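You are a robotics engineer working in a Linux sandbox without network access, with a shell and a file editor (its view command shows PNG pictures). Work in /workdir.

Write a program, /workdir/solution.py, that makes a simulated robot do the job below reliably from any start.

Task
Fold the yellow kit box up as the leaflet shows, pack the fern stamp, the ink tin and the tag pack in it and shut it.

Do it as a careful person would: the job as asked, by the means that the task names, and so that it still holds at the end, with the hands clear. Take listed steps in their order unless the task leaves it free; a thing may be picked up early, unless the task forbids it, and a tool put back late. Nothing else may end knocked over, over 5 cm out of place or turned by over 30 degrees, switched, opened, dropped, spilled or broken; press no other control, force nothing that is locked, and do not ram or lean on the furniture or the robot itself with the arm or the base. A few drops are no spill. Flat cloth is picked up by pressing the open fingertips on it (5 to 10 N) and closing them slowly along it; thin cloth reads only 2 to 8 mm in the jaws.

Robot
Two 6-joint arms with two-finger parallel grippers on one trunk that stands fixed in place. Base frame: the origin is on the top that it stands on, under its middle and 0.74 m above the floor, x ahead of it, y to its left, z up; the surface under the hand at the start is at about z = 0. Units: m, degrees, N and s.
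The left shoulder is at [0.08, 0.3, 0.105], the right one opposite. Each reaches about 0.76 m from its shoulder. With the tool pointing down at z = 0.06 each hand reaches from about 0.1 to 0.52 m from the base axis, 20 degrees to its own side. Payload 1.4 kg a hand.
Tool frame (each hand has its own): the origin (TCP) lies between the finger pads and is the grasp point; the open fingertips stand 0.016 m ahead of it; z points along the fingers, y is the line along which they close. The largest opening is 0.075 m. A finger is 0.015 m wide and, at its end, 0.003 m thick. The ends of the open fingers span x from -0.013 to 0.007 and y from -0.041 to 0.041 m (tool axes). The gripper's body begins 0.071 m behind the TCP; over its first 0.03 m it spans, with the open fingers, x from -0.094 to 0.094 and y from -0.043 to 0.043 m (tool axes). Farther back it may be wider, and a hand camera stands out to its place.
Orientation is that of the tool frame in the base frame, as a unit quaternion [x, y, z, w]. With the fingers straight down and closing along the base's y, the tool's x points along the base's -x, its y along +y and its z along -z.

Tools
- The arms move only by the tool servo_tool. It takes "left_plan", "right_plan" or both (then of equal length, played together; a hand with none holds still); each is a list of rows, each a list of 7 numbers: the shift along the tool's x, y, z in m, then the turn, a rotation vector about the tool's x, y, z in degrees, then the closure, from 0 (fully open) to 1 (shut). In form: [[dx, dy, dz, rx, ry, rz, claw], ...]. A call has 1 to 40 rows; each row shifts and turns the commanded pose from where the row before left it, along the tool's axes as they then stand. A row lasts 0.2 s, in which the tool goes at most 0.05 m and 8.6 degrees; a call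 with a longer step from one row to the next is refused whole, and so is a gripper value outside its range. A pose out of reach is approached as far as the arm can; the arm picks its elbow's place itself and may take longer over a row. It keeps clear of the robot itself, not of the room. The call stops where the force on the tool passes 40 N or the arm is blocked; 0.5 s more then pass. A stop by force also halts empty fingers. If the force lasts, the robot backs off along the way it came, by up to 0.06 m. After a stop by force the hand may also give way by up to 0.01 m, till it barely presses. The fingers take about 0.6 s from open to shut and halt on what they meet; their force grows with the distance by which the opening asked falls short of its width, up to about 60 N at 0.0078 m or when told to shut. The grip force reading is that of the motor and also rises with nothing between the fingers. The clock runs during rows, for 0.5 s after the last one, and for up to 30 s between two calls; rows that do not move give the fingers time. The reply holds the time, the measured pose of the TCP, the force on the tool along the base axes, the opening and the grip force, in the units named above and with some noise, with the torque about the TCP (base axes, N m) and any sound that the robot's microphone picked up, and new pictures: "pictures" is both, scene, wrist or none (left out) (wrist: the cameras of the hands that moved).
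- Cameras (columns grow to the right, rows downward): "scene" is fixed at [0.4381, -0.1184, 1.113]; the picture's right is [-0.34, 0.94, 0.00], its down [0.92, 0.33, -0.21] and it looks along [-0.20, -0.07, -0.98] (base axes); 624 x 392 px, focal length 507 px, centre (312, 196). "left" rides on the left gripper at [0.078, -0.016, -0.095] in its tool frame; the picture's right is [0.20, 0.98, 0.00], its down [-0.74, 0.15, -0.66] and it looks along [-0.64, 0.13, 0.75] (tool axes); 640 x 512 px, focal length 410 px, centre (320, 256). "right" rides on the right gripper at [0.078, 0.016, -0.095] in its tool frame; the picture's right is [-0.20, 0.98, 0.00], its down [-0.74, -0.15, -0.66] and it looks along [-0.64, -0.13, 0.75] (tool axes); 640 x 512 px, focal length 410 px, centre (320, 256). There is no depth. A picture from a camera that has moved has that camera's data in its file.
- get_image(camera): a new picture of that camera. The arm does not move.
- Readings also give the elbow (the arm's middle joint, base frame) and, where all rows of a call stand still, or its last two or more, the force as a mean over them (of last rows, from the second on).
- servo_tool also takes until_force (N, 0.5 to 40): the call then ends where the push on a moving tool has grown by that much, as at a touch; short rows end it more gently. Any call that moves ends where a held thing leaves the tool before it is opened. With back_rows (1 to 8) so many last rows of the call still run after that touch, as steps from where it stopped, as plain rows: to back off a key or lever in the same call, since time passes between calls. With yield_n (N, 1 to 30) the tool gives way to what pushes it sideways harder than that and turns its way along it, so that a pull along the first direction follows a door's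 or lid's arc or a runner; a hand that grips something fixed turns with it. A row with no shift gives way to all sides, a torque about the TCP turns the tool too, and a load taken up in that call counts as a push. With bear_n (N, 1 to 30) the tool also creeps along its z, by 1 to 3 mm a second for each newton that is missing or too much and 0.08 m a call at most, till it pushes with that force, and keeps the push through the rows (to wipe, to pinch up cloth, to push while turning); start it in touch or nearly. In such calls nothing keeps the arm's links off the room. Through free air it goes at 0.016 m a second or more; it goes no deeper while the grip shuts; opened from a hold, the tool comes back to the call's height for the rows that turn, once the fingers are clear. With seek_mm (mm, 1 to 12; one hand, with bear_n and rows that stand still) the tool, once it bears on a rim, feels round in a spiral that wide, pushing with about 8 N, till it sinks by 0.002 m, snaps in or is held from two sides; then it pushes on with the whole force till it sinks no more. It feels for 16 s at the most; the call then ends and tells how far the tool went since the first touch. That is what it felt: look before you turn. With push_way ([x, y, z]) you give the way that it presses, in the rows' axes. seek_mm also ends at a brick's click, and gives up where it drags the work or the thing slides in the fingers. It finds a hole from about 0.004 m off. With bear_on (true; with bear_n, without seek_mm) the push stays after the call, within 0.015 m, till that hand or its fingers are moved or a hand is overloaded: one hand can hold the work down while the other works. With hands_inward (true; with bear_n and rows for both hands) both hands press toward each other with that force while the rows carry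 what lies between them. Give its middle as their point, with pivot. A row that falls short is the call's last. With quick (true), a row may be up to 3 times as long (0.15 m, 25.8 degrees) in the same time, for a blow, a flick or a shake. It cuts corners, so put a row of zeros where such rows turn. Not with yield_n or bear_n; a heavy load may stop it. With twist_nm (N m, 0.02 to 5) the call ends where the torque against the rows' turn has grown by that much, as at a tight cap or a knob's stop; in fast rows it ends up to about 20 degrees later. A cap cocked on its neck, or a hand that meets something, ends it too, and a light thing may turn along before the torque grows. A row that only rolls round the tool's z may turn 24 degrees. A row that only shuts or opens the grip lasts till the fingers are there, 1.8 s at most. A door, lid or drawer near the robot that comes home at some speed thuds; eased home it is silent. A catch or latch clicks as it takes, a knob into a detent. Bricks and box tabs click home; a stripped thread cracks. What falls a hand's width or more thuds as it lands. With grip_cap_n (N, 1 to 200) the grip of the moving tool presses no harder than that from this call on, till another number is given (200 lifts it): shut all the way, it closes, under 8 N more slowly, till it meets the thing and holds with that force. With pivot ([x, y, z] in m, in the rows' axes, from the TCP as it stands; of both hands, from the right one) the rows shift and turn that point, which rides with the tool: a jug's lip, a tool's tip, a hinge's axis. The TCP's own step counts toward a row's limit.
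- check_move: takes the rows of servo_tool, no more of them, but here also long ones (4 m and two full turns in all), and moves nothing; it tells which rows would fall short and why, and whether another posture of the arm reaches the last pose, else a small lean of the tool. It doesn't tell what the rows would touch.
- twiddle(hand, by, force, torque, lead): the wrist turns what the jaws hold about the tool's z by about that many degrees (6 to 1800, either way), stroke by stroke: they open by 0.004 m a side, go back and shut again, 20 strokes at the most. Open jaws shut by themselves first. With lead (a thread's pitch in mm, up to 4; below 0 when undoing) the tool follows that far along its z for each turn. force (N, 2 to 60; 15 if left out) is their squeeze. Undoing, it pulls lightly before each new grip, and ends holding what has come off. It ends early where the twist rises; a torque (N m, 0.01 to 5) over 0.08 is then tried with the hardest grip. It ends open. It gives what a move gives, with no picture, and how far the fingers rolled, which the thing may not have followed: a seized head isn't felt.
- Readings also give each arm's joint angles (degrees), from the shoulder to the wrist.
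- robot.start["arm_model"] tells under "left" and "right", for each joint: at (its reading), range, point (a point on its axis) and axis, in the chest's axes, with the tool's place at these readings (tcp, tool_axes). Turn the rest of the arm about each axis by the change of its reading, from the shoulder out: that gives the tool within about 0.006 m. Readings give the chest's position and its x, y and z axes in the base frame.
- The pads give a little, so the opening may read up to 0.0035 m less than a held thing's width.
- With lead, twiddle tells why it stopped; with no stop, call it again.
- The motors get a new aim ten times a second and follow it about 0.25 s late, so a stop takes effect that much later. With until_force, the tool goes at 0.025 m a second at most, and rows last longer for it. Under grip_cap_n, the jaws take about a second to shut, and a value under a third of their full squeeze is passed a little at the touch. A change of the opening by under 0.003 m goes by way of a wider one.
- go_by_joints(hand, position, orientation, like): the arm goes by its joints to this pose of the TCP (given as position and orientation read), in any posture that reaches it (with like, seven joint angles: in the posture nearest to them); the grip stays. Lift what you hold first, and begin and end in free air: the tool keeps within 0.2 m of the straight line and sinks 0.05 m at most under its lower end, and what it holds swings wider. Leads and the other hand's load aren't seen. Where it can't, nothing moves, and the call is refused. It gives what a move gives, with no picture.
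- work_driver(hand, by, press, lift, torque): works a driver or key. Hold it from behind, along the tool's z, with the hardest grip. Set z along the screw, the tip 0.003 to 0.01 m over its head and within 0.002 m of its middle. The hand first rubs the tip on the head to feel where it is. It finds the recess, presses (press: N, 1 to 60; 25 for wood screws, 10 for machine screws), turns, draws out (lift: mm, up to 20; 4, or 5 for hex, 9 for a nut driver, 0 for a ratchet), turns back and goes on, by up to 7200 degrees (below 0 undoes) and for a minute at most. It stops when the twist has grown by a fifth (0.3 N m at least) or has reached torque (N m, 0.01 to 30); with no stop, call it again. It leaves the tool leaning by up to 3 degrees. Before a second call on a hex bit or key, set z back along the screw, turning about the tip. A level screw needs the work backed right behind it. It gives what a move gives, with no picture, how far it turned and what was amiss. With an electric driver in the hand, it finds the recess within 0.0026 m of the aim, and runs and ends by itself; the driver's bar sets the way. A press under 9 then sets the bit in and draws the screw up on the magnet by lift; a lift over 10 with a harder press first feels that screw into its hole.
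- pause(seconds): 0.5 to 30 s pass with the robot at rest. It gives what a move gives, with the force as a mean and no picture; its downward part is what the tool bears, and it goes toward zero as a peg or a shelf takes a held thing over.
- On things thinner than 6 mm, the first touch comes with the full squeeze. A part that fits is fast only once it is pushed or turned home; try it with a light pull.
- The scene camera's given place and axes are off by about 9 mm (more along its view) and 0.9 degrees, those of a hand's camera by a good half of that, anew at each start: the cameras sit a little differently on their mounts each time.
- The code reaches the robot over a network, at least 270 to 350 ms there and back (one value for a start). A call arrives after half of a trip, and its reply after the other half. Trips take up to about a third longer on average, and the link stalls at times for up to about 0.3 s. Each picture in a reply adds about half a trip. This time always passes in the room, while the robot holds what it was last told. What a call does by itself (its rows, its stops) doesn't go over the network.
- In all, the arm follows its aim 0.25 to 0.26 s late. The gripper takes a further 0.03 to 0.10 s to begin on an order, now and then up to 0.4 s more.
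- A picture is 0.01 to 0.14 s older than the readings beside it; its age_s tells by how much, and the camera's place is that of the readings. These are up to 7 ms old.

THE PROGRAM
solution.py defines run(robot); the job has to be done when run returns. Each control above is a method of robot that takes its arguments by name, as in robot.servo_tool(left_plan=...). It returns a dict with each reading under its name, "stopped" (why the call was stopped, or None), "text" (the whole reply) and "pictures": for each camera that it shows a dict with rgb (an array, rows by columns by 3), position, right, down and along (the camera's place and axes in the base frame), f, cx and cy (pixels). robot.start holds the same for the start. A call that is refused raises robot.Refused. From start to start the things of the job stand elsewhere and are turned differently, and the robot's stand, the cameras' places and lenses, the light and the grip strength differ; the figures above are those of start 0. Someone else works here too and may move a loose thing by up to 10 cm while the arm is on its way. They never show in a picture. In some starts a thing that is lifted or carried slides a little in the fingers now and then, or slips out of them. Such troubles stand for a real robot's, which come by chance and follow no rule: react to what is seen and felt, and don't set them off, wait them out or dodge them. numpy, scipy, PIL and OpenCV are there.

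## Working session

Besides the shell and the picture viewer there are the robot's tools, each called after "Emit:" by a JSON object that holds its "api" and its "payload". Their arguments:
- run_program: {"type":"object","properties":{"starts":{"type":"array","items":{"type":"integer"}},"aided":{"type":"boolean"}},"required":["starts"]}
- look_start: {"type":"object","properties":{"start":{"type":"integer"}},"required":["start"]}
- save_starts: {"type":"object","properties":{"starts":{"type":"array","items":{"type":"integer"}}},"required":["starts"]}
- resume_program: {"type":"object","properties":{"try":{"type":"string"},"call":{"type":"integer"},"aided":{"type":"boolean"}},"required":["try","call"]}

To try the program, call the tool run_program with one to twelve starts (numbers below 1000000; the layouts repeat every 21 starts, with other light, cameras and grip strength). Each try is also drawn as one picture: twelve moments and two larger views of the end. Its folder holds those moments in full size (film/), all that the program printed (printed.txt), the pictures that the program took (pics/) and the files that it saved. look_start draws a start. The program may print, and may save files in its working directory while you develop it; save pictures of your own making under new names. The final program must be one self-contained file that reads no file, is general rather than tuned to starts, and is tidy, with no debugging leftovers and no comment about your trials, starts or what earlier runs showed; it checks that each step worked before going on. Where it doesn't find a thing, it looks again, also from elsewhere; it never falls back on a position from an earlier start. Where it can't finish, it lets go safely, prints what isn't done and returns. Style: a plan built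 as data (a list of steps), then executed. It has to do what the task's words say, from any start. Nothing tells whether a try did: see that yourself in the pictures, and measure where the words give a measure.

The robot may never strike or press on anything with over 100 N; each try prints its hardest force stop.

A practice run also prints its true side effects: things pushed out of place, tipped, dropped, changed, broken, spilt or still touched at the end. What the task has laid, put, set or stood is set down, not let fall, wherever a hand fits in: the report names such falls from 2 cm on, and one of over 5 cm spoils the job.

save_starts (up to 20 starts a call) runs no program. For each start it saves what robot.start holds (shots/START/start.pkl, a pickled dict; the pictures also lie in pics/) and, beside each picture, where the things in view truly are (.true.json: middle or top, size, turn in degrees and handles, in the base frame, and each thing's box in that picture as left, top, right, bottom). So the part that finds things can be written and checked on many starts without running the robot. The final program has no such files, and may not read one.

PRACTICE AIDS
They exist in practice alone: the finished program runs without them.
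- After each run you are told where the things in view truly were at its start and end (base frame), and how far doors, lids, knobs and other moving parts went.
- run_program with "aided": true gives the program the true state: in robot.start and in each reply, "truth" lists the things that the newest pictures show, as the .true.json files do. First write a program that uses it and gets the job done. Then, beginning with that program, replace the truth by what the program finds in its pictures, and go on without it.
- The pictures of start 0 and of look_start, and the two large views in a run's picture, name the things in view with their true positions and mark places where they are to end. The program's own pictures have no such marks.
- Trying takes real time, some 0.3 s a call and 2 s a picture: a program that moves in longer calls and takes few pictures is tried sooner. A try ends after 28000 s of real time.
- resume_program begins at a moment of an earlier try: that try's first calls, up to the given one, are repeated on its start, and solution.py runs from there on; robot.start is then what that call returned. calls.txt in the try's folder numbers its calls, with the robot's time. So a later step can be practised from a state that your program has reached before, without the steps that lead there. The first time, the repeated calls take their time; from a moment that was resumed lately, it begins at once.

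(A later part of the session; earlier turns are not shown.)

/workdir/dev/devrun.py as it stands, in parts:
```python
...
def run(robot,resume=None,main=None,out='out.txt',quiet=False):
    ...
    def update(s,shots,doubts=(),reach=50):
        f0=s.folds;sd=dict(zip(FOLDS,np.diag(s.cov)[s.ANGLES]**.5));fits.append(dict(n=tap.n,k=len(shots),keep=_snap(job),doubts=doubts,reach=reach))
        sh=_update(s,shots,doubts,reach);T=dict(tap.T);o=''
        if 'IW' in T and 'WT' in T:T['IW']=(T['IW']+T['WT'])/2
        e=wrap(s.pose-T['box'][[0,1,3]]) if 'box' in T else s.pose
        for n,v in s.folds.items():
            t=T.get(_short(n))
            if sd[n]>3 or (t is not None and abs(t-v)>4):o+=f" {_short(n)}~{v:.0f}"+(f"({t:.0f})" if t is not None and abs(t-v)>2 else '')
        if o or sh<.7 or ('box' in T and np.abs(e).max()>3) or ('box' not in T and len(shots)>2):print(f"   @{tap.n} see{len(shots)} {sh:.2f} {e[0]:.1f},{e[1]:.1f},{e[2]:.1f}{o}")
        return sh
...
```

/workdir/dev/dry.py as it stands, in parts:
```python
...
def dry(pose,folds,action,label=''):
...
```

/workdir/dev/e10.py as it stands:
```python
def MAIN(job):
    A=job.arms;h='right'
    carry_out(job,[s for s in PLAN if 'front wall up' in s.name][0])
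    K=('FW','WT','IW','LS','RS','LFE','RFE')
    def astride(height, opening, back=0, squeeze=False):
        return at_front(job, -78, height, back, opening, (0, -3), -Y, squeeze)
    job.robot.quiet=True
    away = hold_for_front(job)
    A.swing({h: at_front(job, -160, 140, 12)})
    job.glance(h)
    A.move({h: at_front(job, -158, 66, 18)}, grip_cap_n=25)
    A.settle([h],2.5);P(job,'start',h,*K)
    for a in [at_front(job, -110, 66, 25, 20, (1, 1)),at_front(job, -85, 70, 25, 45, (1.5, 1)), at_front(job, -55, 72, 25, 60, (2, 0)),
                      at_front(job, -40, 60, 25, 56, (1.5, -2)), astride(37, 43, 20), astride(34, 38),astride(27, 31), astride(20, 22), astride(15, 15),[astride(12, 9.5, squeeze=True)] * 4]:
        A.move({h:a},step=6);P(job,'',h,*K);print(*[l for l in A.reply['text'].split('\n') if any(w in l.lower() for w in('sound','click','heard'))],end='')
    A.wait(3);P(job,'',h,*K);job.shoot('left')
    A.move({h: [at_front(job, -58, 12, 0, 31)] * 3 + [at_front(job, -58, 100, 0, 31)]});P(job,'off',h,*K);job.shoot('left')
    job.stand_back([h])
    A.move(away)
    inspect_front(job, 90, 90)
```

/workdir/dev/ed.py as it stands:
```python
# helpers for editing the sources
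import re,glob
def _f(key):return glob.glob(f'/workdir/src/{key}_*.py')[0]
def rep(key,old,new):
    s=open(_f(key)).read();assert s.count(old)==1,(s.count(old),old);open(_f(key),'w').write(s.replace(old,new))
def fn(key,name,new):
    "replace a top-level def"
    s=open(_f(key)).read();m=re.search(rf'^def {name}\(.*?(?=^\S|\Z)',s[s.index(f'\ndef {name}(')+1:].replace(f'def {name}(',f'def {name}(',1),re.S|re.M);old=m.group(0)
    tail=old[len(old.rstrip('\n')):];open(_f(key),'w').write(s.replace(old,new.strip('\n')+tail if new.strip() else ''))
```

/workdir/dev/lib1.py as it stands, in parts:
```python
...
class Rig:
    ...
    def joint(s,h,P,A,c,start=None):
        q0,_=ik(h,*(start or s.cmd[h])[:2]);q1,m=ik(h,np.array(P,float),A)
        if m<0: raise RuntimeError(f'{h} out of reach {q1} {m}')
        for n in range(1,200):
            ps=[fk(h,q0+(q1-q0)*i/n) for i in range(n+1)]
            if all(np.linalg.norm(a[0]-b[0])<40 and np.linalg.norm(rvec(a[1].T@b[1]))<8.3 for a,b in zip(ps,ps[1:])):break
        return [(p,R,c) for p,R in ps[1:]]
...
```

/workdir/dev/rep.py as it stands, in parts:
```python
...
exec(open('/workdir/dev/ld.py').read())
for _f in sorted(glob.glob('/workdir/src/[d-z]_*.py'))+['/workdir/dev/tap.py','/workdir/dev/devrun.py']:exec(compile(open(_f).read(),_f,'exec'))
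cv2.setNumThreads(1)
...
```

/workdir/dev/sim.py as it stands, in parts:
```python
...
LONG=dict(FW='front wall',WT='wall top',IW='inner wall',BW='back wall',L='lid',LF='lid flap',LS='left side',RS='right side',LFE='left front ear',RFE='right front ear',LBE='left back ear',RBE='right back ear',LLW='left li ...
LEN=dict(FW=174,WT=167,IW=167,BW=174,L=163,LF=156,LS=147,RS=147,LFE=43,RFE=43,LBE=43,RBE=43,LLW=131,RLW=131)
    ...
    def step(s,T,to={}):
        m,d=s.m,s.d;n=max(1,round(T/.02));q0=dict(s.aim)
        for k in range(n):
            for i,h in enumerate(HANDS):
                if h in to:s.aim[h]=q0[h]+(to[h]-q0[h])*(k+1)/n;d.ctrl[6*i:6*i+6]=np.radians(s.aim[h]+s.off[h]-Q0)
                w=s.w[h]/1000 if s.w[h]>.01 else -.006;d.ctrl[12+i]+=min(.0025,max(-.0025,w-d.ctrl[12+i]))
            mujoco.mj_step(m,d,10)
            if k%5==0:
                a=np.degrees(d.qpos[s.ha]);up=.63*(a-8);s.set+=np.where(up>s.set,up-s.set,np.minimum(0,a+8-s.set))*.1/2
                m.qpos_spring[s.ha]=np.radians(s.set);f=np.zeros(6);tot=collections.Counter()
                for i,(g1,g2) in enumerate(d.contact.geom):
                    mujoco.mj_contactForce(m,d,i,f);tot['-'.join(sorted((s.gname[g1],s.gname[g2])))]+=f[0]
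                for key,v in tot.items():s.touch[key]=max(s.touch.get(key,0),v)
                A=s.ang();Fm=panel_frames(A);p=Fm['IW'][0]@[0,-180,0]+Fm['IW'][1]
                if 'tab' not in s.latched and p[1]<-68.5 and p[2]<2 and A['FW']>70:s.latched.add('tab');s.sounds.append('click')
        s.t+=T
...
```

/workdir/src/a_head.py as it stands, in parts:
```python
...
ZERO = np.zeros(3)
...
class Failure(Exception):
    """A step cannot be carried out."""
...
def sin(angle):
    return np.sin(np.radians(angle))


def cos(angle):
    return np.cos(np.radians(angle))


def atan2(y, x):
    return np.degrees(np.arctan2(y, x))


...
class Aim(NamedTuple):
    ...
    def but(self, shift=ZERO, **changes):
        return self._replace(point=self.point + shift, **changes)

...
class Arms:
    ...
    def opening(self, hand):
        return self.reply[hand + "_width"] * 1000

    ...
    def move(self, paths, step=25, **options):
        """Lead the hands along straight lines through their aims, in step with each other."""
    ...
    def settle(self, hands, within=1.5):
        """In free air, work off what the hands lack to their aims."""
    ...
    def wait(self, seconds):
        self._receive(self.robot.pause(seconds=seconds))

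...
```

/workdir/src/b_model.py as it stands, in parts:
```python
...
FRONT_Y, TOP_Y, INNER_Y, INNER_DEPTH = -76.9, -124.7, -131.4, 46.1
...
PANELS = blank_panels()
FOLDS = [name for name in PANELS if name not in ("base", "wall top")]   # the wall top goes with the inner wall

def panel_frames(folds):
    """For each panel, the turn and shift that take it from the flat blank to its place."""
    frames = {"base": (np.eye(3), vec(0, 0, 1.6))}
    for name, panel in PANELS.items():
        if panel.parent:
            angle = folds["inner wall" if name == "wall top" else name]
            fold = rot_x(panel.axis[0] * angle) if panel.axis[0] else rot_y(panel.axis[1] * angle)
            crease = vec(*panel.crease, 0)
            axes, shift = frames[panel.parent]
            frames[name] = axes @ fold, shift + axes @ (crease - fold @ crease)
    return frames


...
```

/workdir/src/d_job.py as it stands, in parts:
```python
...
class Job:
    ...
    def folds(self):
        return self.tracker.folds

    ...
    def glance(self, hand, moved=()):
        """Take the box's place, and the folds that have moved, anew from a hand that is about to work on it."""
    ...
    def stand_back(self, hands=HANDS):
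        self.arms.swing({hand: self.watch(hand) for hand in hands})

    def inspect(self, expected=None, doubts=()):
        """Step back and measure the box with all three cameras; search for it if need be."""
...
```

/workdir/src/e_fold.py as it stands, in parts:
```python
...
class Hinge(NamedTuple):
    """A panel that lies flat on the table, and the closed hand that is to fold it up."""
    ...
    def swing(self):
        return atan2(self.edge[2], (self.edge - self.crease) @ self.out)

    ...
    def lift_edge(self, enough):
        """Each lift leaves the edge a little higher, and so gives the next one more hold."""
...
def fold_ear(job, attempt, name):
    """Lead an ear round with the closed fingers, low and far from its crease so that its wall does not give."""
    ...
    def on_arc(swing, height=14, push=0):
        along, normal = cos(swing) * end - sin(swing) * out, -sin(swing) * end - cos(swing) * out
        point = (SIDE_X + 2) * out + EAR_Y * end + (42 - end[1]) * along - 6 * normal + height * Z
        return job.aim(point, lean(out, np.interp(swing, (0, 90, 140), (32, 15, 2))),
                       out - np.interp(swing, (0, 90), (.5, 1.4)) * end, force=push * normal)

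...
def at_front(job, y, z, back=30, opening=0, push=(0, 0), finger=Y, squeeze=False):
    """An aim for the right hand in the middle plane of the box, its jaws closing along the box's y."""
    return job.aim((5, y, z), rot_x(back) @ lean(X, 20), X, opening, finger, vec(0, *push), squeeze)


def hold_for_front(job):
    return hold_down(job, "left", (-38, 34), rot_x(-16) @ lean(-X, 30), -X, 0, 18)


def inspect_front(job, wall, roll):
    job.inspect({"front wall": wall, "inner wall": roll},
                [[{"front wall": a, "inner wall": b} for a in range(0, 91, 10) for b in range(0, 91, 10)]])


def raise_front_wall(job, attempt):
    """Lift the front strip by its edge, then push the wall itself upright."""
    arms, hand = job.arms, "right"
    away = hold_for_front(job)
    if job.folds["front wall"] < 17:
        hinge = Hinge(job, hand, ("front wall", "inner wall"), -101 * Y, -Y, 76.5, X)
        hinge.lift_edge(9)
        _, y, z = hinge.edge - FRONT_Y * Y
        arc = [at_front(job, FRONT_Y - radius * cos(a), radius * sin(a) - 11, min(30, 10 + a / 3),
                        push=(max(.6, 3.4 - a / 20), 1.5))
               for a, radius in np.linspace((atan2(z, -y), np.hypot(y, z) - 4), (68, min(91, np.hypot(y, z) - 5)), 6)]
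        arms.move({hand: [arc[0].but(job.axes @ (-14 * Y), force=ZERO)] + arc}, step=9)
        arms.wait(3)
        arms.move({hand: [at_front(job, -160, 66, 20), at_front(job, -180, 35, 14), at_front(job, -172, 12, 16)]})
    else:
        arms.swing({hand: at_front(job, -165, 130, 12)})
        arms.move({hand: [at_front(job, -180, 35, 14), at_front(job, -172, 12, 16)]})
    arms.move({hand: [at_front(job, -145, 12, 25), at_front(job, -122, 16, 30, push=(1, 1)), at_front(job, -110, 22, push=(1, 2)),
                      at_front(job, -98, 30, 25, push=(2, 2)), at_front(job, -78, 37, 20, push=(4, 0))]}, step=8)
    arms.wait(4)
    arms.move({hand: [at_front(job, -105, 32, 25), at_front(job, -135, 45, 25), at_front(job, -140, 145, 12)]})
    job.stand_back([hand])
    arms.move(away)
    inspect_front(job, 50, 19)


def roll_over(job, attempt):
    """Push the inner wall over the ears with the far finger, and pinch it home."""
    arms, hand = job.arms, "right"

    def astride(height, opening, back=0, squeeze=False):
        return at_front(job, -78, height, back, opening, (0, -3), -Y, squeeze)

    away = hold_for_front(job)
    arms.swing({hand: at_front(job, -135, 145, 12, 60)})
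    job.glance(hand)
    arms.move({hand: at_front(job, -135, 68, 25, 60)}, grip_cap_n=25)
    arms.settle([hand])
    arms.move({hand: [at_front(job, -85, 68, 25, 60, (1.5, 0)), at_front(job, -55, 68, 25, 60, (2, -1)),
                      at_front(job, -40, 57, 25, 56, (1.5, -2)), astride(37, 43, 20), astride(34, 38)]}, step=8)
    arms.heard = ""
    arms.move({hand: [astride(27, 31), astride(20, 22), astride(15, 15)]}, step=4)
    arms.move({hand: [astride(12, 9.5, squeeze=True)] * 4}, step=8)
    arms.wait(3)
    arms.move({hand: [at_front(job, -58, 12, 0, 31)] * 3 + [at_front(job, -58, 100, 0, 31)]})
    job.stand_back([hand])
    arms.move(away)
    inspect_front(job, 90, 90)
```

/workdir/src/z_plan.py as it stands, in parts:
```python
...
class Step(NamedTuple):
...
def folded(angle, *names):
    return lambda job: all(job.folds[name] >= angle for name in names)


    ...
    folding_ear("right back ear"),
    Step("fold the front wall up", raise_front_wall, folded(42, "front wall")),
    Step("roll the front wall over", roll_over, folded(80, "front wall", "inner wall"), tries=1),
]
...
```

```bash
cd /workdir; python - <<'E'
exec(open('dev/ed.py').read())
s=open('dev/sim.py').read()
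s=s.replace("up=.63*(a-8);s.set+=np.where(up>s.set,up-s.set,np.minimum(0,a+8-s.set))*.1/2","up=np.minimum(.63*(a-8),.9*(a-12));s.set+=np.where(up>s.set,up-s.set,np.minimum(0,a+9-s.set))*.1/2;s.pk=np.maximum(getattr(s,'pk',13),np.abs(a));m.jnt_stiffness[[m.joint(n).id for n in LONG]]=np.array([LEN[n] for n in LONG])/1000*np.interp(s.pk,(13,16,20,45),(.82,.88,.84,.5))/np.radians(s.pk-np.clip(np.minimum(.63*(s.pk-8),.9*(s.pk-12)),0,s.set.clip(0)+.3*s.pk*(s.pk>30)))")
s=s.replace("            if k%5==0:\n                a=np","            if k%5==0:\n                a=np")
open('dev/sim.py','w').write(s)
s=open('dev/devrun.py').read().replace("T['IW']=(T['IW']+T['WT'])/2","T['IW']=T['IW']+T['WT']");open('dev/devrun.py','w').write(s)
rep('b','''            angle = folds["inner wall" if name == "wall top" else name]
''','''            angle = angles[name]
''')
rep('b','''    frames = {"base"''','''    top = min(90, folds["inner wall"])
    angles = {**folds, "wall top": top, "inner wall": folds["inner wall"] - top}
    frames = {"base"''')
rep('b','''   # the wall top goes with the inner wall''','''   # the inner wall's fold includes the top's''')
rep('e','(32, 15, 2))),','(35, 15, 2))),')
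rep('e','(0, 90), (.5, 1.4))','(0, 90), (2, 1.4))')
fn('e','inspect_front','''
def inspect_front(job, wall, roll):
    job.inspect({"front wall": wall, "inner wall": roll},
                [[{"front wall": a, "inner wall": b} for a in range(0, 91, 10) for b in range(0, 181, 15)]])
''')
fn('e','raise_front_wall','''
def crease_wall_top(job, attempt):
    """Lift the front strip by its edge, take hold of it, and bend it over against the table."""
    arms, hand = job.arms, "right"

    def holding(wall, back, press=0):
        y, z = FRONT_Y - 48 * cos(wall) - 38 * sin(back), 48 * sin(wall) + 38 * cos(back)
        return at_front(job, y, z, back, push=(0, -press))

    away = hold_for_front(job)
    hinge = Hinge(job, hand, ("front wall", "inner wall"), -101 * Y, -Y, 76.5, X)
    hinge.lift_edge(9)
    _, y, z = hinge.edge - FRONT_Y * Y
    arc = [at_front(job, FRONT_Y - radius * cos(a), radius * sin(a) - 11, min(26, 10 + a / 3),
                    push=(max(.6, 3.4 - a / 20), 1.5))
           for a, radius in np.linspace((atan2(z, -y), np.hypot(y, z) - 4), (68, min(91, np.hypot(y, z) - 5)), 6)]
    arms.move({hand: [arc[0].but(job.axes @ (-14 * Y), force=ZERO)] + arc}, step=9)
    arms.wait(3)
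    arms.move({hand: [at_front(job, -160, 66, 18), at_front(job, -178, 62, 12), at_front(job, -170, 100, 10),
                      at_front(job, -118, 100, 10, 60)]}, grip_cap_n=25)
    arms.move({hand: [at_front(job, -124, 46, 14, 60), at_front(job, -110, 58, 18, 44),
                      at_front(job, -106, 70, 18, 20), holding(48, 15), holding(48, 15)]}, step=9)
    if not 0 < arms.opening(hand) < 6:
        raise Failure("the inner wall is not in the hand")
    arms.move({hand: [holding(35, 0), holding(18, -12, 1), holding(0, -24, 5)]}, step=8)
    arms.wait(4)
    arms.move({hand: [holding(20, -24), holding(40, -22), holding(55, -20)]}, step=10)
    arms.wait(3)
    arms.move({hand: [at_front(job, -112, 66, -5, opening, finger=ZERO) for opening in (20, 45)]
               + [at_front(job, -125, 130, 5, 45, finger=ZERO)]})
    job.stand_back([hand])
    arms.move(away)
    inspect_front(job, 30, 62)


def raise_front_wall(job, attempt):
    arms, hand = job.arms, "right"
    away = hold_for_front(job)
    arms.swing({hand: at_front(job, -150, 140, 10)})
    job.glance(hand)
    arms.move({hand: [at_front(job, -155, 35, 14), at_front(job, -145, 10, 18)]})
    arms.settle([hand], 3)
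    arms.move({hand: [at_front(job, -124, 10, 28, push=(1, 1)), at_front(job, -110, 22, push=(1, 2)),
                      at_front(job, -98, 30, 25, push=(2, 2)), at_front(job, -78, 37, 20, push=(4, 0))]}, step=8)
    arms.wait(4)
    arms.move({hand: [at_front(job, -105, 32, 25), at_front(job, -135, 45, 25), at_front(job, -140, 145, 12)]})
    job.stand_back([hand])
    arms.move(away)
    inspect_front(job, 50, 62)
''')
fn('e','roll_over','''
def roll_over(job, attempt):
    """Lay the wall's top on the ears with the far finger, break the inner wall down over them and pinch it home."""
    arms, hand = job.arms, "right"

    def astride(height, opening, back=0, squeeze=False):
        return at_front(job, -79, height, back, opening, (0, -3), -Y, squeeze)

    away = hold_for_front(job)
    arms.swing({hand: at_front(job, -125, 140, 12)})
    job.glance(hand)
    arms.move({hand: at_front(job, -115, 76, 22, 48)}, grip_cap_n=25)
    arms.settle([hand])
    arms.move({hand: [at_front(job, -90, 76, 25, 48, (.5, 0)), at_front(job, -63, 69, 25, 48, (1, 0)),
                      at_front(job, -45, 54, 25, 48, (1.5, -2)), astride(33, 44, 20), astride(33, 38)]}, step=7)
    arms.heard = ""
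    arms.move({hand: [astride(26, 32), astride(19, 23), astride(15, 15)]}, step=4)
    arms.move({hand: [astride(12, 9.5, squeeze=True)] * 4 + [astride(5, 9.5, squeeze=True)]}, step=8)
    arms.wait(3)
    arms.move({hand: [at_front(job, -58, 12, 0, 31)] * 3 + [at_front(job, -62, 100, 4, 31)]})
    job.stand_back([hand])
    arms.move(away)
    inspect_front(job, 90, 180)
''')
rep('z','''    Step("fold the front wall up"''','''    Step("crease the top of the front wall", crease_wall_top, folded(45, "inner wall")),
    Step("fold the front wall up"''')
rep('z','folded(80, "front wall", "inner wall")','folded(82, "front wall")')
E
cat > /tmp/a.py <<'E'
exec(open('/workdir/dev/dry.py').read())
F={'left side':77,'right side':77}
for p in((320,-62,-90),(330,-62,-90)):
  dry(p,{'inner wall':25},lambda j:crease_wall_top(j,0),'WT');dry(p,{'inner wall':15},lambda j:raise_front_wall(j,0),'FW');dry(p,{},lambda j:roll_over(j,0),'roll')
  for s in FOLDS:
    if 'ear' in s:dry(p,F,lambda j:fold_ear(j,0,s),s)
E
python /tmp/a.py;N=20 ./t2 "roll" 15 5; for s in 5 15; do sed -n '/crease the top/,$p' /tmp/o$s | cut -c1-150; done; grep "see3" /tmp/o5 | head -12
```

```text
WT (320, -62, -90) crease_wall_top camr 111 ; crease_wall_top arms 27 lbody-rwrist
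FW (320, -62, -90) 
roll (320, -62, -90) roll_over arms 27 lbody-rbody
left front ear (320, -62, -90) 
left back ear (320, -62, -90) 
right front ear (320, -62, -90) fold_ear leanr -21 
right back ear (320, -62, -90) 
WT (330, -62, -90) crease_wall_top arms 26 lbody-rwrist
FW (330, -62, -90) 
roll (330, -62, -90) roll_over arms 27 lbody-rbody
left front ear (330, -62, -90) 
left back ear (330, -62, -90) 
right front ear (330, -62, -90) fold_ear leanr -23 
right back ear (330, -62, -90) 
#### start 15
#92 fold_ear t194 lF0,2,4 w-0  t-shirt=300,186,0,0,0  
NOT DONE roll the front wall over
== @243 end t=513.0
#### start 5
crease the top of the front wall: the inner wall is not in the hand
crease the top of the front wall: the inner wall is not in the hand
#209 let_go t435 lF-2,0,-3 w16  box=331,-2,2,-96,0 LBE=91 {'LBE-lfingroot': 2} 
NOT DONE crease the top of the front wall
== @216 end t=441.8
== @158 crease the top of the front wall
#162 hold_down t336 lF2,0,22 w-0  LBE=89  
#166 rub_up t343 rF-10,-4,1 w-0  FW=4 IW=5 WT=6  
#167 lift_edge t345 rF2,3,1 w-0  FW=0 IW=0 WT=0  
#168 rub_up t349 rF-3,-3,-1 w-0  IW=1 WT=2  
   @171 see1 0.88 -1.2,-0.8,0.1 FW~-1 IW~5(3)
#173 rub_up t359 rF-10,-3,0 w-0  IW=9 WT=12  
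#174 lift_edge t361 rF2,2,0 w-0  IW=1 WT=2  
#175 rub_up t365 rF-7,-3,1 w-0  FW=9 IW=30 WT=33  
#176 lift_edge t368  FW=5 IW=25 WT=51  
#177 lift_edge t370 rF2,3,1 w-0  FW=0 IW=10 WT=21  
   @178 see1 0.76 -1.6,-0.9,-0.0 FW~-1 IW~31
crease the top of the front wall: the inner wall is not in the hand
#184 let_go t389 lF0,0,21 w15 rF-3,-2,-1 w16  LBE=83  
#186 let_go t393 lF4,-3,3 w16  box=324,-28,1,-93,0 LBE=91  
#198 hold_down t408 lF2,0,22 w-0  LBE=89  
crease the top of the front wall: the inner wall is not in the hand
#207 let_go t431 lF0,1,22 w15 rF-3,-3,-2 w16  LBE=84  
#209 let_go t435 lF-2,0,-3 w16  box=331,-2,2,-96,0 LBE=91 {'LBE-lfingroot': 2} 
NOT DONE crease the top of the front wall
== @216 end t=441.8
== @169 crease the top of the front wall
#177 rub_up t376 rF-10,-4,0 w-0  FW=3 IW=5 WT=5  
#178 lift_edge t378 rF3,3,1 w-0  FW=0 IW=0 WT=0  
#179 rub_up t382 rF-2,-4,-1 w-0  IW=1 WT=1  
   @182 see1 0.88 -1.4,-1.3,0.1 FW~-1 IW~4(2)
#184 rub_up t392 rF-11,-3,0 w-0  IW=7 WT=11  
#185 lift_edge t394 rF2,3,1 w-0  IW=1 WT=1  
#186 rub_up t398 rF-8,-4,1 w-0  FW=7 IW=33 WT=30  
#187 lift_edge t401  FW=4 WT=41  
#188 lift_edge t403 rF2,3,2 w-0  FW=0 IW=13 WT=16  
   @189 see1 0.88 -1.4,-1.3,0.1 FW~-0 IW~26(29)
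#191 crease_wall_top t409 rF-5,-4,-3 w-0  FW=34 IW=26 WT=39  
#192 crease_wall_top t413  FW=36  
#193 crease_wall_top t416 rF-4,-2,0 w60  FW=15 IW=13 WT=19  
#194 crease_wall_top t420 rF-4,-1,-3 w2  FW=35 IW=16 WT=26  
#195 crease_wall_top t424 rF-5,-2,6 w3  FW=0 IW=52 WT=62  
#196 crease_wall_top t428  IW=59 WT=56  
#197 crease_wall_top t430 rF-3,1,-4 w3  FW=43 IW=31 WT=37  
#198 crease_wall_top t434  FW=46 WT=35  
#199 crease_wall_top t436 rF3,-1,-2 w45  FW=21 WT=31  
   @206 see3 0.81 -1.6,-0.6,-0.0 FW~16(21) IW~65(61)
== @206 fold the front wall up
   @212 see1 0.78 -1.9,-3.2,0.1
#214 raise_front_wall t460 rF-9,-3,2 w-0  FW=93 LFE=106 RFE=105  
#215 raise_front_wall t465  LFE=111 RFE=110  
#216 raise_front_wall t467 rF-3,-2,-4 w-0  FW=52 LFE=90 RFE=89  
   @223 see3 0.69 -1.6,-0.8,-0.0 FW~50(52) IW~91(61)
== @223 roll the front wall over
   @225 see1 0.75 -0.9,-0.7,-0.3 IW~91(61)
   @229 see1 0.53 -0.8,-1.6,0.1 IW~91(61)
#232 roll_over t494 rF-4,-2,2 w40  FW=91 IW=57 LFE=94 LS=87 RFE=94 RS=87 WT=67  
#233 roll_over t497 rF3,2,6 w16  IW=93 LFE=91 LS=88 RFE=91 RS=88 WT=76  
#234 roll_over t499 rF2,-1,16 w9  IW=110 WT=71  
#236 roll_over t504 rF2,-1,-2 w31  box=323,-62,1,-90,0 FW=52 IW=63 LS=79 RS=78 WT=42  
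   @243 see3 0.72 -1.2,-0.8,-0.0 FW~50(52) IW~98(105)
NOT DONE roll the front wall over
== @243 end t=513.0
   @10 see3 0.98 -0.0,-3.5,-0.0
   @49 see3 0.97 0.4,-1.1,-0.0 RS~76(78)
   @61 see3 0.94 0.5,-0.3,-0.1 RS~78
   @86 see3 0.90 -0.0,-0.5,0.0 LS~79
   @104 see3 0.86 -0.5,-0.1,0.1 LS~79 LFE~90
   @122 see3 0.84 -0.5,-0.5,-0.1 LS~79 LBE~92
   @140 see3 0.84 -0.5,-0.2,-0.1 RS~78 RFE~89
   @158 see3 0.83 -0.6,-0.2,0.0 RS~78 RBE~88
```

```bash
cd /workdir; wc -l src/*.py; cat src/d_job.py
```

```text
  312 src/a_head.py
  134 src/b_model.py
  412 src/c_vision.py
  235 src/d_job.py
  228 src/e_fold.py
   59 src/z_plan.py
 1380 total

# ---------------------------------------------------------------- the job

def lean(toward, angle):
    """The way the fingers point when the hand's top leans so far toward a level direction."""
    return -cos(angle) * Z - sin(angle) * unit(toward)


def parked(hand):
    """An aim at which a hand is out of the other one's way."""
    return Aim(vec(330, 290 * SIDE[hand], 170), frame(lean(-X, 15), -X))


def sweep(name, angles):
    return [{name: angle} for angle in angles]


class Job:
    """The robot, and what it knows about the box."""

    WATCH = {"left": ((-60, 200, 150), -40), "right": ((-100, -140, 150), 25)}   # place and heading

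    def __init__(self, robot):
        self.robot = robot
        self.arms = Arms(robot)
        self.tracker = Tracker(robot.start)
        self.obstacles = None
        self.room_to_left = 0       # the table is free up to this y

    @property
    def folds(self):
        return self.tracker.folds

    @property
    def axes(self):
        return rot_z(self.tracker.pose[2])

    def point(self, local):
        return vec(*self.tracker.pose[:2], 0) + self.axes @ local

    def aim(self, point, pointing, camera_side, opening=0, finger=ZERO, force=ZERO, squeeze=False):
        """An aim told in the box frame; finger picks the fingertip that lies that way."""
        axes = frame(pointing, camera_side)
        return Aim(self.point(point), self.axes @ axes, opening, np.sign(axes[:, 1] @ finger),
                   self.axes @ force, squeeze)

    def shoot(self, name):
        return Shot(name, self.robot.get_image(camera=name)["pictures"][name], self.arms.reply)

    def learn(self, shots, doubts=(), reach=50):
        seen = self.tracker.update(shots, doubts, reach) > .5
        self.arms.offsets = {hand: self.tracker.state[where] for hand, where in Tracker.OFFSETS.items()}
        return seen

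    def glance(self, hand, moved=()):
        """Take the box's place, and the folds that have moved, anew from a hand that is about to work on it."""
        before = self.tracker.pose.copy()
        self.tracker.expect_pose(5)
        self.tracker.expect_folds({name: self.folds[name] + 4 for name in moved}, 8)
        if not self.learn([self.shoot(hand)], [sweep(name, range(0, 50, 4)) for name in moved]) \
                or np.linalg.norm(self.tracker.pose - before) > 20:
            raise Failure("the box is not where it was")

    def watch(self, hand, centre=None):
        """The aim from which a hand overlooks the work."""
        if centre is None:
            centre = vec(max(self.tracker.pose[0], 270), self.tracker.pose[1], 0)
        place, heading = self.WATCH[hand]
        back = -rot_z(heading)[:, 0]
        return Aim(np.clip(centre, (240, -160, 0), (350, -20, 0)) + place, frame(lean(back, 12), back))

    def stand_back(self, hands=HANDS):
        self.arms.swing({hand: self.watch(hand) for hand in hands})

    def inspect(self, expected=None, doubts=()):
        """Step back and measure the box with all three cameras; search for it if need be."""
        self.stand_back()
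        self.arms.wait(.5)
        shots = [self.shoot(name) for name in ("scene", *HANDS)]
        self.tracker.expect_folds(expected or {})
        self.tracker.expect_pose(12)
        if not self.learn(shots, doubts):
            self.tracker.search(shots[0])
            if not self.learn(shots, doubts):
                raise Failure("the box cannot be made out")

    def let_go(self):
        """Take the pressure off, open the hands and lift them clear."""
        arms = self.arms
        for hand in HANDS:
            arms.rest(hand)
        arms.move({hand: [arms.aim[hand].but(opening=min(OPEN, arms.opening(hand) + 16))] * 3 for hand in HANDS})
        for hand in 2 * sorted(HANDS, key=lambda hand: -arms.aim[hand].point[2]):
            aim = arms.aim[hand]
            out = aim.but(-aim.axes[:, 2] * np.clip(100 - aim.point[2], 0, 60))
            rise = max(0, 150 - out.point[2])
            with suppress(Failure):     # the other hand may be in the way until it is lifted
                arms.move({hand: [out, out.but(rise * (Z + .5 * SIDE[hand] * Y))]})
            arms.rest(hand)


# ---------------------------------------------------------------- finding and placing the blank

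WORK = vec(320, -62, -90)           # the box is folded with its lid away from the robot
TABLE_X = 425                       # the table reaches at least this far
BLANK_MIDDLE = 55 * Y
STRAIGHT = 3                        # a route begins with so many poses in a straight line


def obstacle_map(job, shot):
    """What stands on the table besides the blank."""
    camera = job.tracker.camera(shot)
    x, y = np.meshgrid(GRID_X, GRID_Y, indexing="ij")
    blank = grown(camera.cover(shot.light.shape, [
        outline @ job.axes.T + job.point(ZERO) for outline in panel_corners(job.folds)]), 2)
    free_view = from_above(shot.hidden | blank, camera, outside=1) == 0
    colour = np.log(from_above(shot.rgb, camera) + 5)
    colour -= np.median(colour[free_view & (np.abs(x - 240) < 170) & (np.abs(y + 80) < 220)], 0)
    things = ((np.ptp(colour, axis=2) > .3) | (colour.mean(2) < -.36)) & (x < TABLE_X)
    things |= (from_above(shot.yellow, camera) > .5) & (x < TABLE_X + 40)
    things = cv2.morphologyEx((things & free_view).astype("u1"), cv2.MORPH_OPEN, np.ones((4, 4)))
    return cv2.morphologyEx(things, cv2.MORPH_CLOSE, np.ones((15, 15))) > 0


def find_blank(job, attempt):
    """Find the blank from above, then learn the errors of the arms and cameras on it."""
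    arms, tracker = job.arms, job.tracker
    aside = {"left": (330, 330 + 30 * attempt, 200), "right": (170 - 40 * attempt, -620, 200)}
    for hand, place in aside.items():
        back = (arm_base(hand) - place) * (1, 1, 0)
        aside[hand] = Aim(vec(*place), frame(lean(back, 25), back), OPEN)
    arms.move({hand: arms.aim[hand].but(50 * Z) for hand in HANDS})
    arms.swing(aside)
    scene = job.shoot("scene")
    if tracker.search(scene) < .7 or not job.learn([scene], reach=24):
        raise Failure("the flat box is not to be seen")
    for hand in HANDS:
        shots = []
        nearest = next(y for y in range(60 * SIDE[hand] - 40, 900, 10)
                       if np.linalg.norm((job.point(y * Y) - arm_base(hand))[:2]) > 255)
        for target, height, swivel in ((0, 130, 0), (70, 90, -30), (30, 70, 35)):
            centre = job.point((nearest + target) * Y)
            back = unit((arm_base(hand) - centre) * (1, 1, 0))
            camera_side = rot_z(swivel * SIDE[hand]) @ back
            view = Aim(centre + 20 * camera_side + height * Z, frame(lean(back, 16), camera_side), OPEN)
            if not shots:
                arms.swing({hand: view.but(50 * Z)})
            arms.move({hand: [view] * 3})
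            shots.append(job.shoot(hand))
        tracker.fit_mount(hand, shots)
        if not job.learn(shots, reach=110):
            raise Failure(f"the {hand} hand's camera does not make out the box")
        arms.move({hand: view.but(80 * Z)})
        arms.swing({hand: job.watch(hand).but(70 * Y * (hand == "left"))})
    job.obstacles = obstacle_map(job, scene)
    blocked = job.obstacles[(GRID_X > 150) & (GRID_X < TABLE_X)].sum(0) > 3
    job.room_to_left = GRID_Y[blocked & (GRID_Y > 30)].min(initial=400)


def route(job, goal):
    """Poses that draw the blank straight out from what may lie on its lid, then take it to a goal by a free way."""
    def hazard(part, margin):
        distance = cv2.distanceTransform((~(job.obstacles & part)).astype("u1"), cv2.DIST_L2, 5) * CELL
        return np.maximum(1 - distance / margin, 0) ** 2

    start = job.tracker.pose
    angle = wrap(goal[2] - start[2])
    yaws = start[2] + angle * np.r_[np.zeros(STRAIGHT + 1), np.linspace(0, 1, int(abs(angle) / 7) + 2), 1, 1]
    left, right = hazard(GRID_Y > 60, 60), hazard(GRID_Y <= 60, 24)
    xs, ys = GRID_X[::2], GRID_Y[::2]
    cost = (xs[:, None] - start[0]) ** 2. + (ys - start[1]) ** 2.
    sideways = (xs[:, None] - start[0]) * cos(start[2]) + (ys - start[1]) * sin(start[2])
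    costs = []
    for number, yaw in enumerate(yaws):
        for axis in (0, 1):
            cost = np.min([np.roll(cost, k, axis) + .25 * k * k for k in range(-8, 9)], 0)
        flat = number <= STRAIGHT
        outline = stencil([corners @ rot_z(yaw).T for corners in panel_corners(job.folds)], 330)
        beyond = xs + (rot_z(yaw) @ BLANK_MIDDLE)[0] - (TABLE_X - 45)
        cost = cost + overlap((12 if flat else 4) * left + 8 * right, outline)[::2, ::2] \
            + 40 * np.maximum(beyond, 0)[:, None] + flat * sideways ** 2
        costs.append(cost)
    poses = [vec(*goal[:2], yaws[-1])]
    for yaw, cost in zip(yaws[::-1], costs[::-1]):
        away = ((xs[:, None] - poses[0][0]) ** 2 + (ys - poses[0][1]) ** 2) / (2 * CELL) ** 2
        row, column = np.unravel_index((cost + .25 * away).argmin(), cost.shape)
        poses.insert(0, vec(xs[row], ys[column], yaw))
    poses = np.array([start] + poses[1:])
    poses[1:-1] = (poses[:-2] + 2 * poses[1:-1] + poses[2:]) / 4
    return poses


def slide(job, poses, y=0, camera_side=-Y):
    """Hold the box by its right side wall and take it through the poses; in a turn its lid is raised."""
    arms, hand = job.arms, "right"
    flare = 90 - job.folds["right side"]

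    def astride(height, opening, x=SIDE_X):
        return job.aim((x, y, height), -Z, camera_side, opening)

    middle = SIDE_X + 30 * sin(flare)
    arms.swing({"left": parked("left")})
    arms.swing({hand: astride(110, 44, middle)})
    job.glance(hand)
    arms.move({hand: astride(62, 44, middle)}, grip_cap_n=30)
    arms.settle([hand], 3)
    arms.move({hand: [astride(14, 44, middle), astride(14, 20, middle)] + [astride(14, 0)] * 3}, step=14)
    if not 0 < arms.opening(hand) < 7:
        raise Failure("the side wall is not in the hand")
    path = []
    for number, pose in enumerate(poses):
        job.tracker.expect_pose(10, pose)
        raised = (number > STRAIGHT) * np.clip(abs(pose[2] - poses[-1][2]) / 25 - .3, 0, 1)
        tilt = rot_x(9 * raised) @ rot_y((flare + 5) * raised)
        path.append(job.aim(tilt @ (SIDE_X, y, 17) + 42 * raised * Z, tilt @ -Z, tilt @ camera_side))
    arms.move({hand: path}, step=8)
    arms.move({hand: [astride(14, 0), astride(14, 20, SIDE_X + 3), astride(14, 44, middle),
                      astride(110, 44, middle)]}, step=14)
    job.inspect({"right side": 90 - flare})


def fitted(job, goal, room):
    """A pose moved to the right as far as it takes to have that much room on its left."""
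    return vec(goal[0], np.clip(job.room_to_left - room, goal[1] - 55, goal[1]), goal[2])


def lies_at(job, goal, room):
    error = wrap(job.tracker.pose - fitted(job, goal, room), vec(9000, 9000, 360))
    return (np.abs(error) < (14, 12, 4)).all()


def place_box(job, attempt, goal, room):
    start, goal = job.tracker.pose, fitted(job, goal, room)
    slide(job, route(job, goal) if abs(goal[2] - start[2]) > 10 else np.linspace(start, goal, 4))
```

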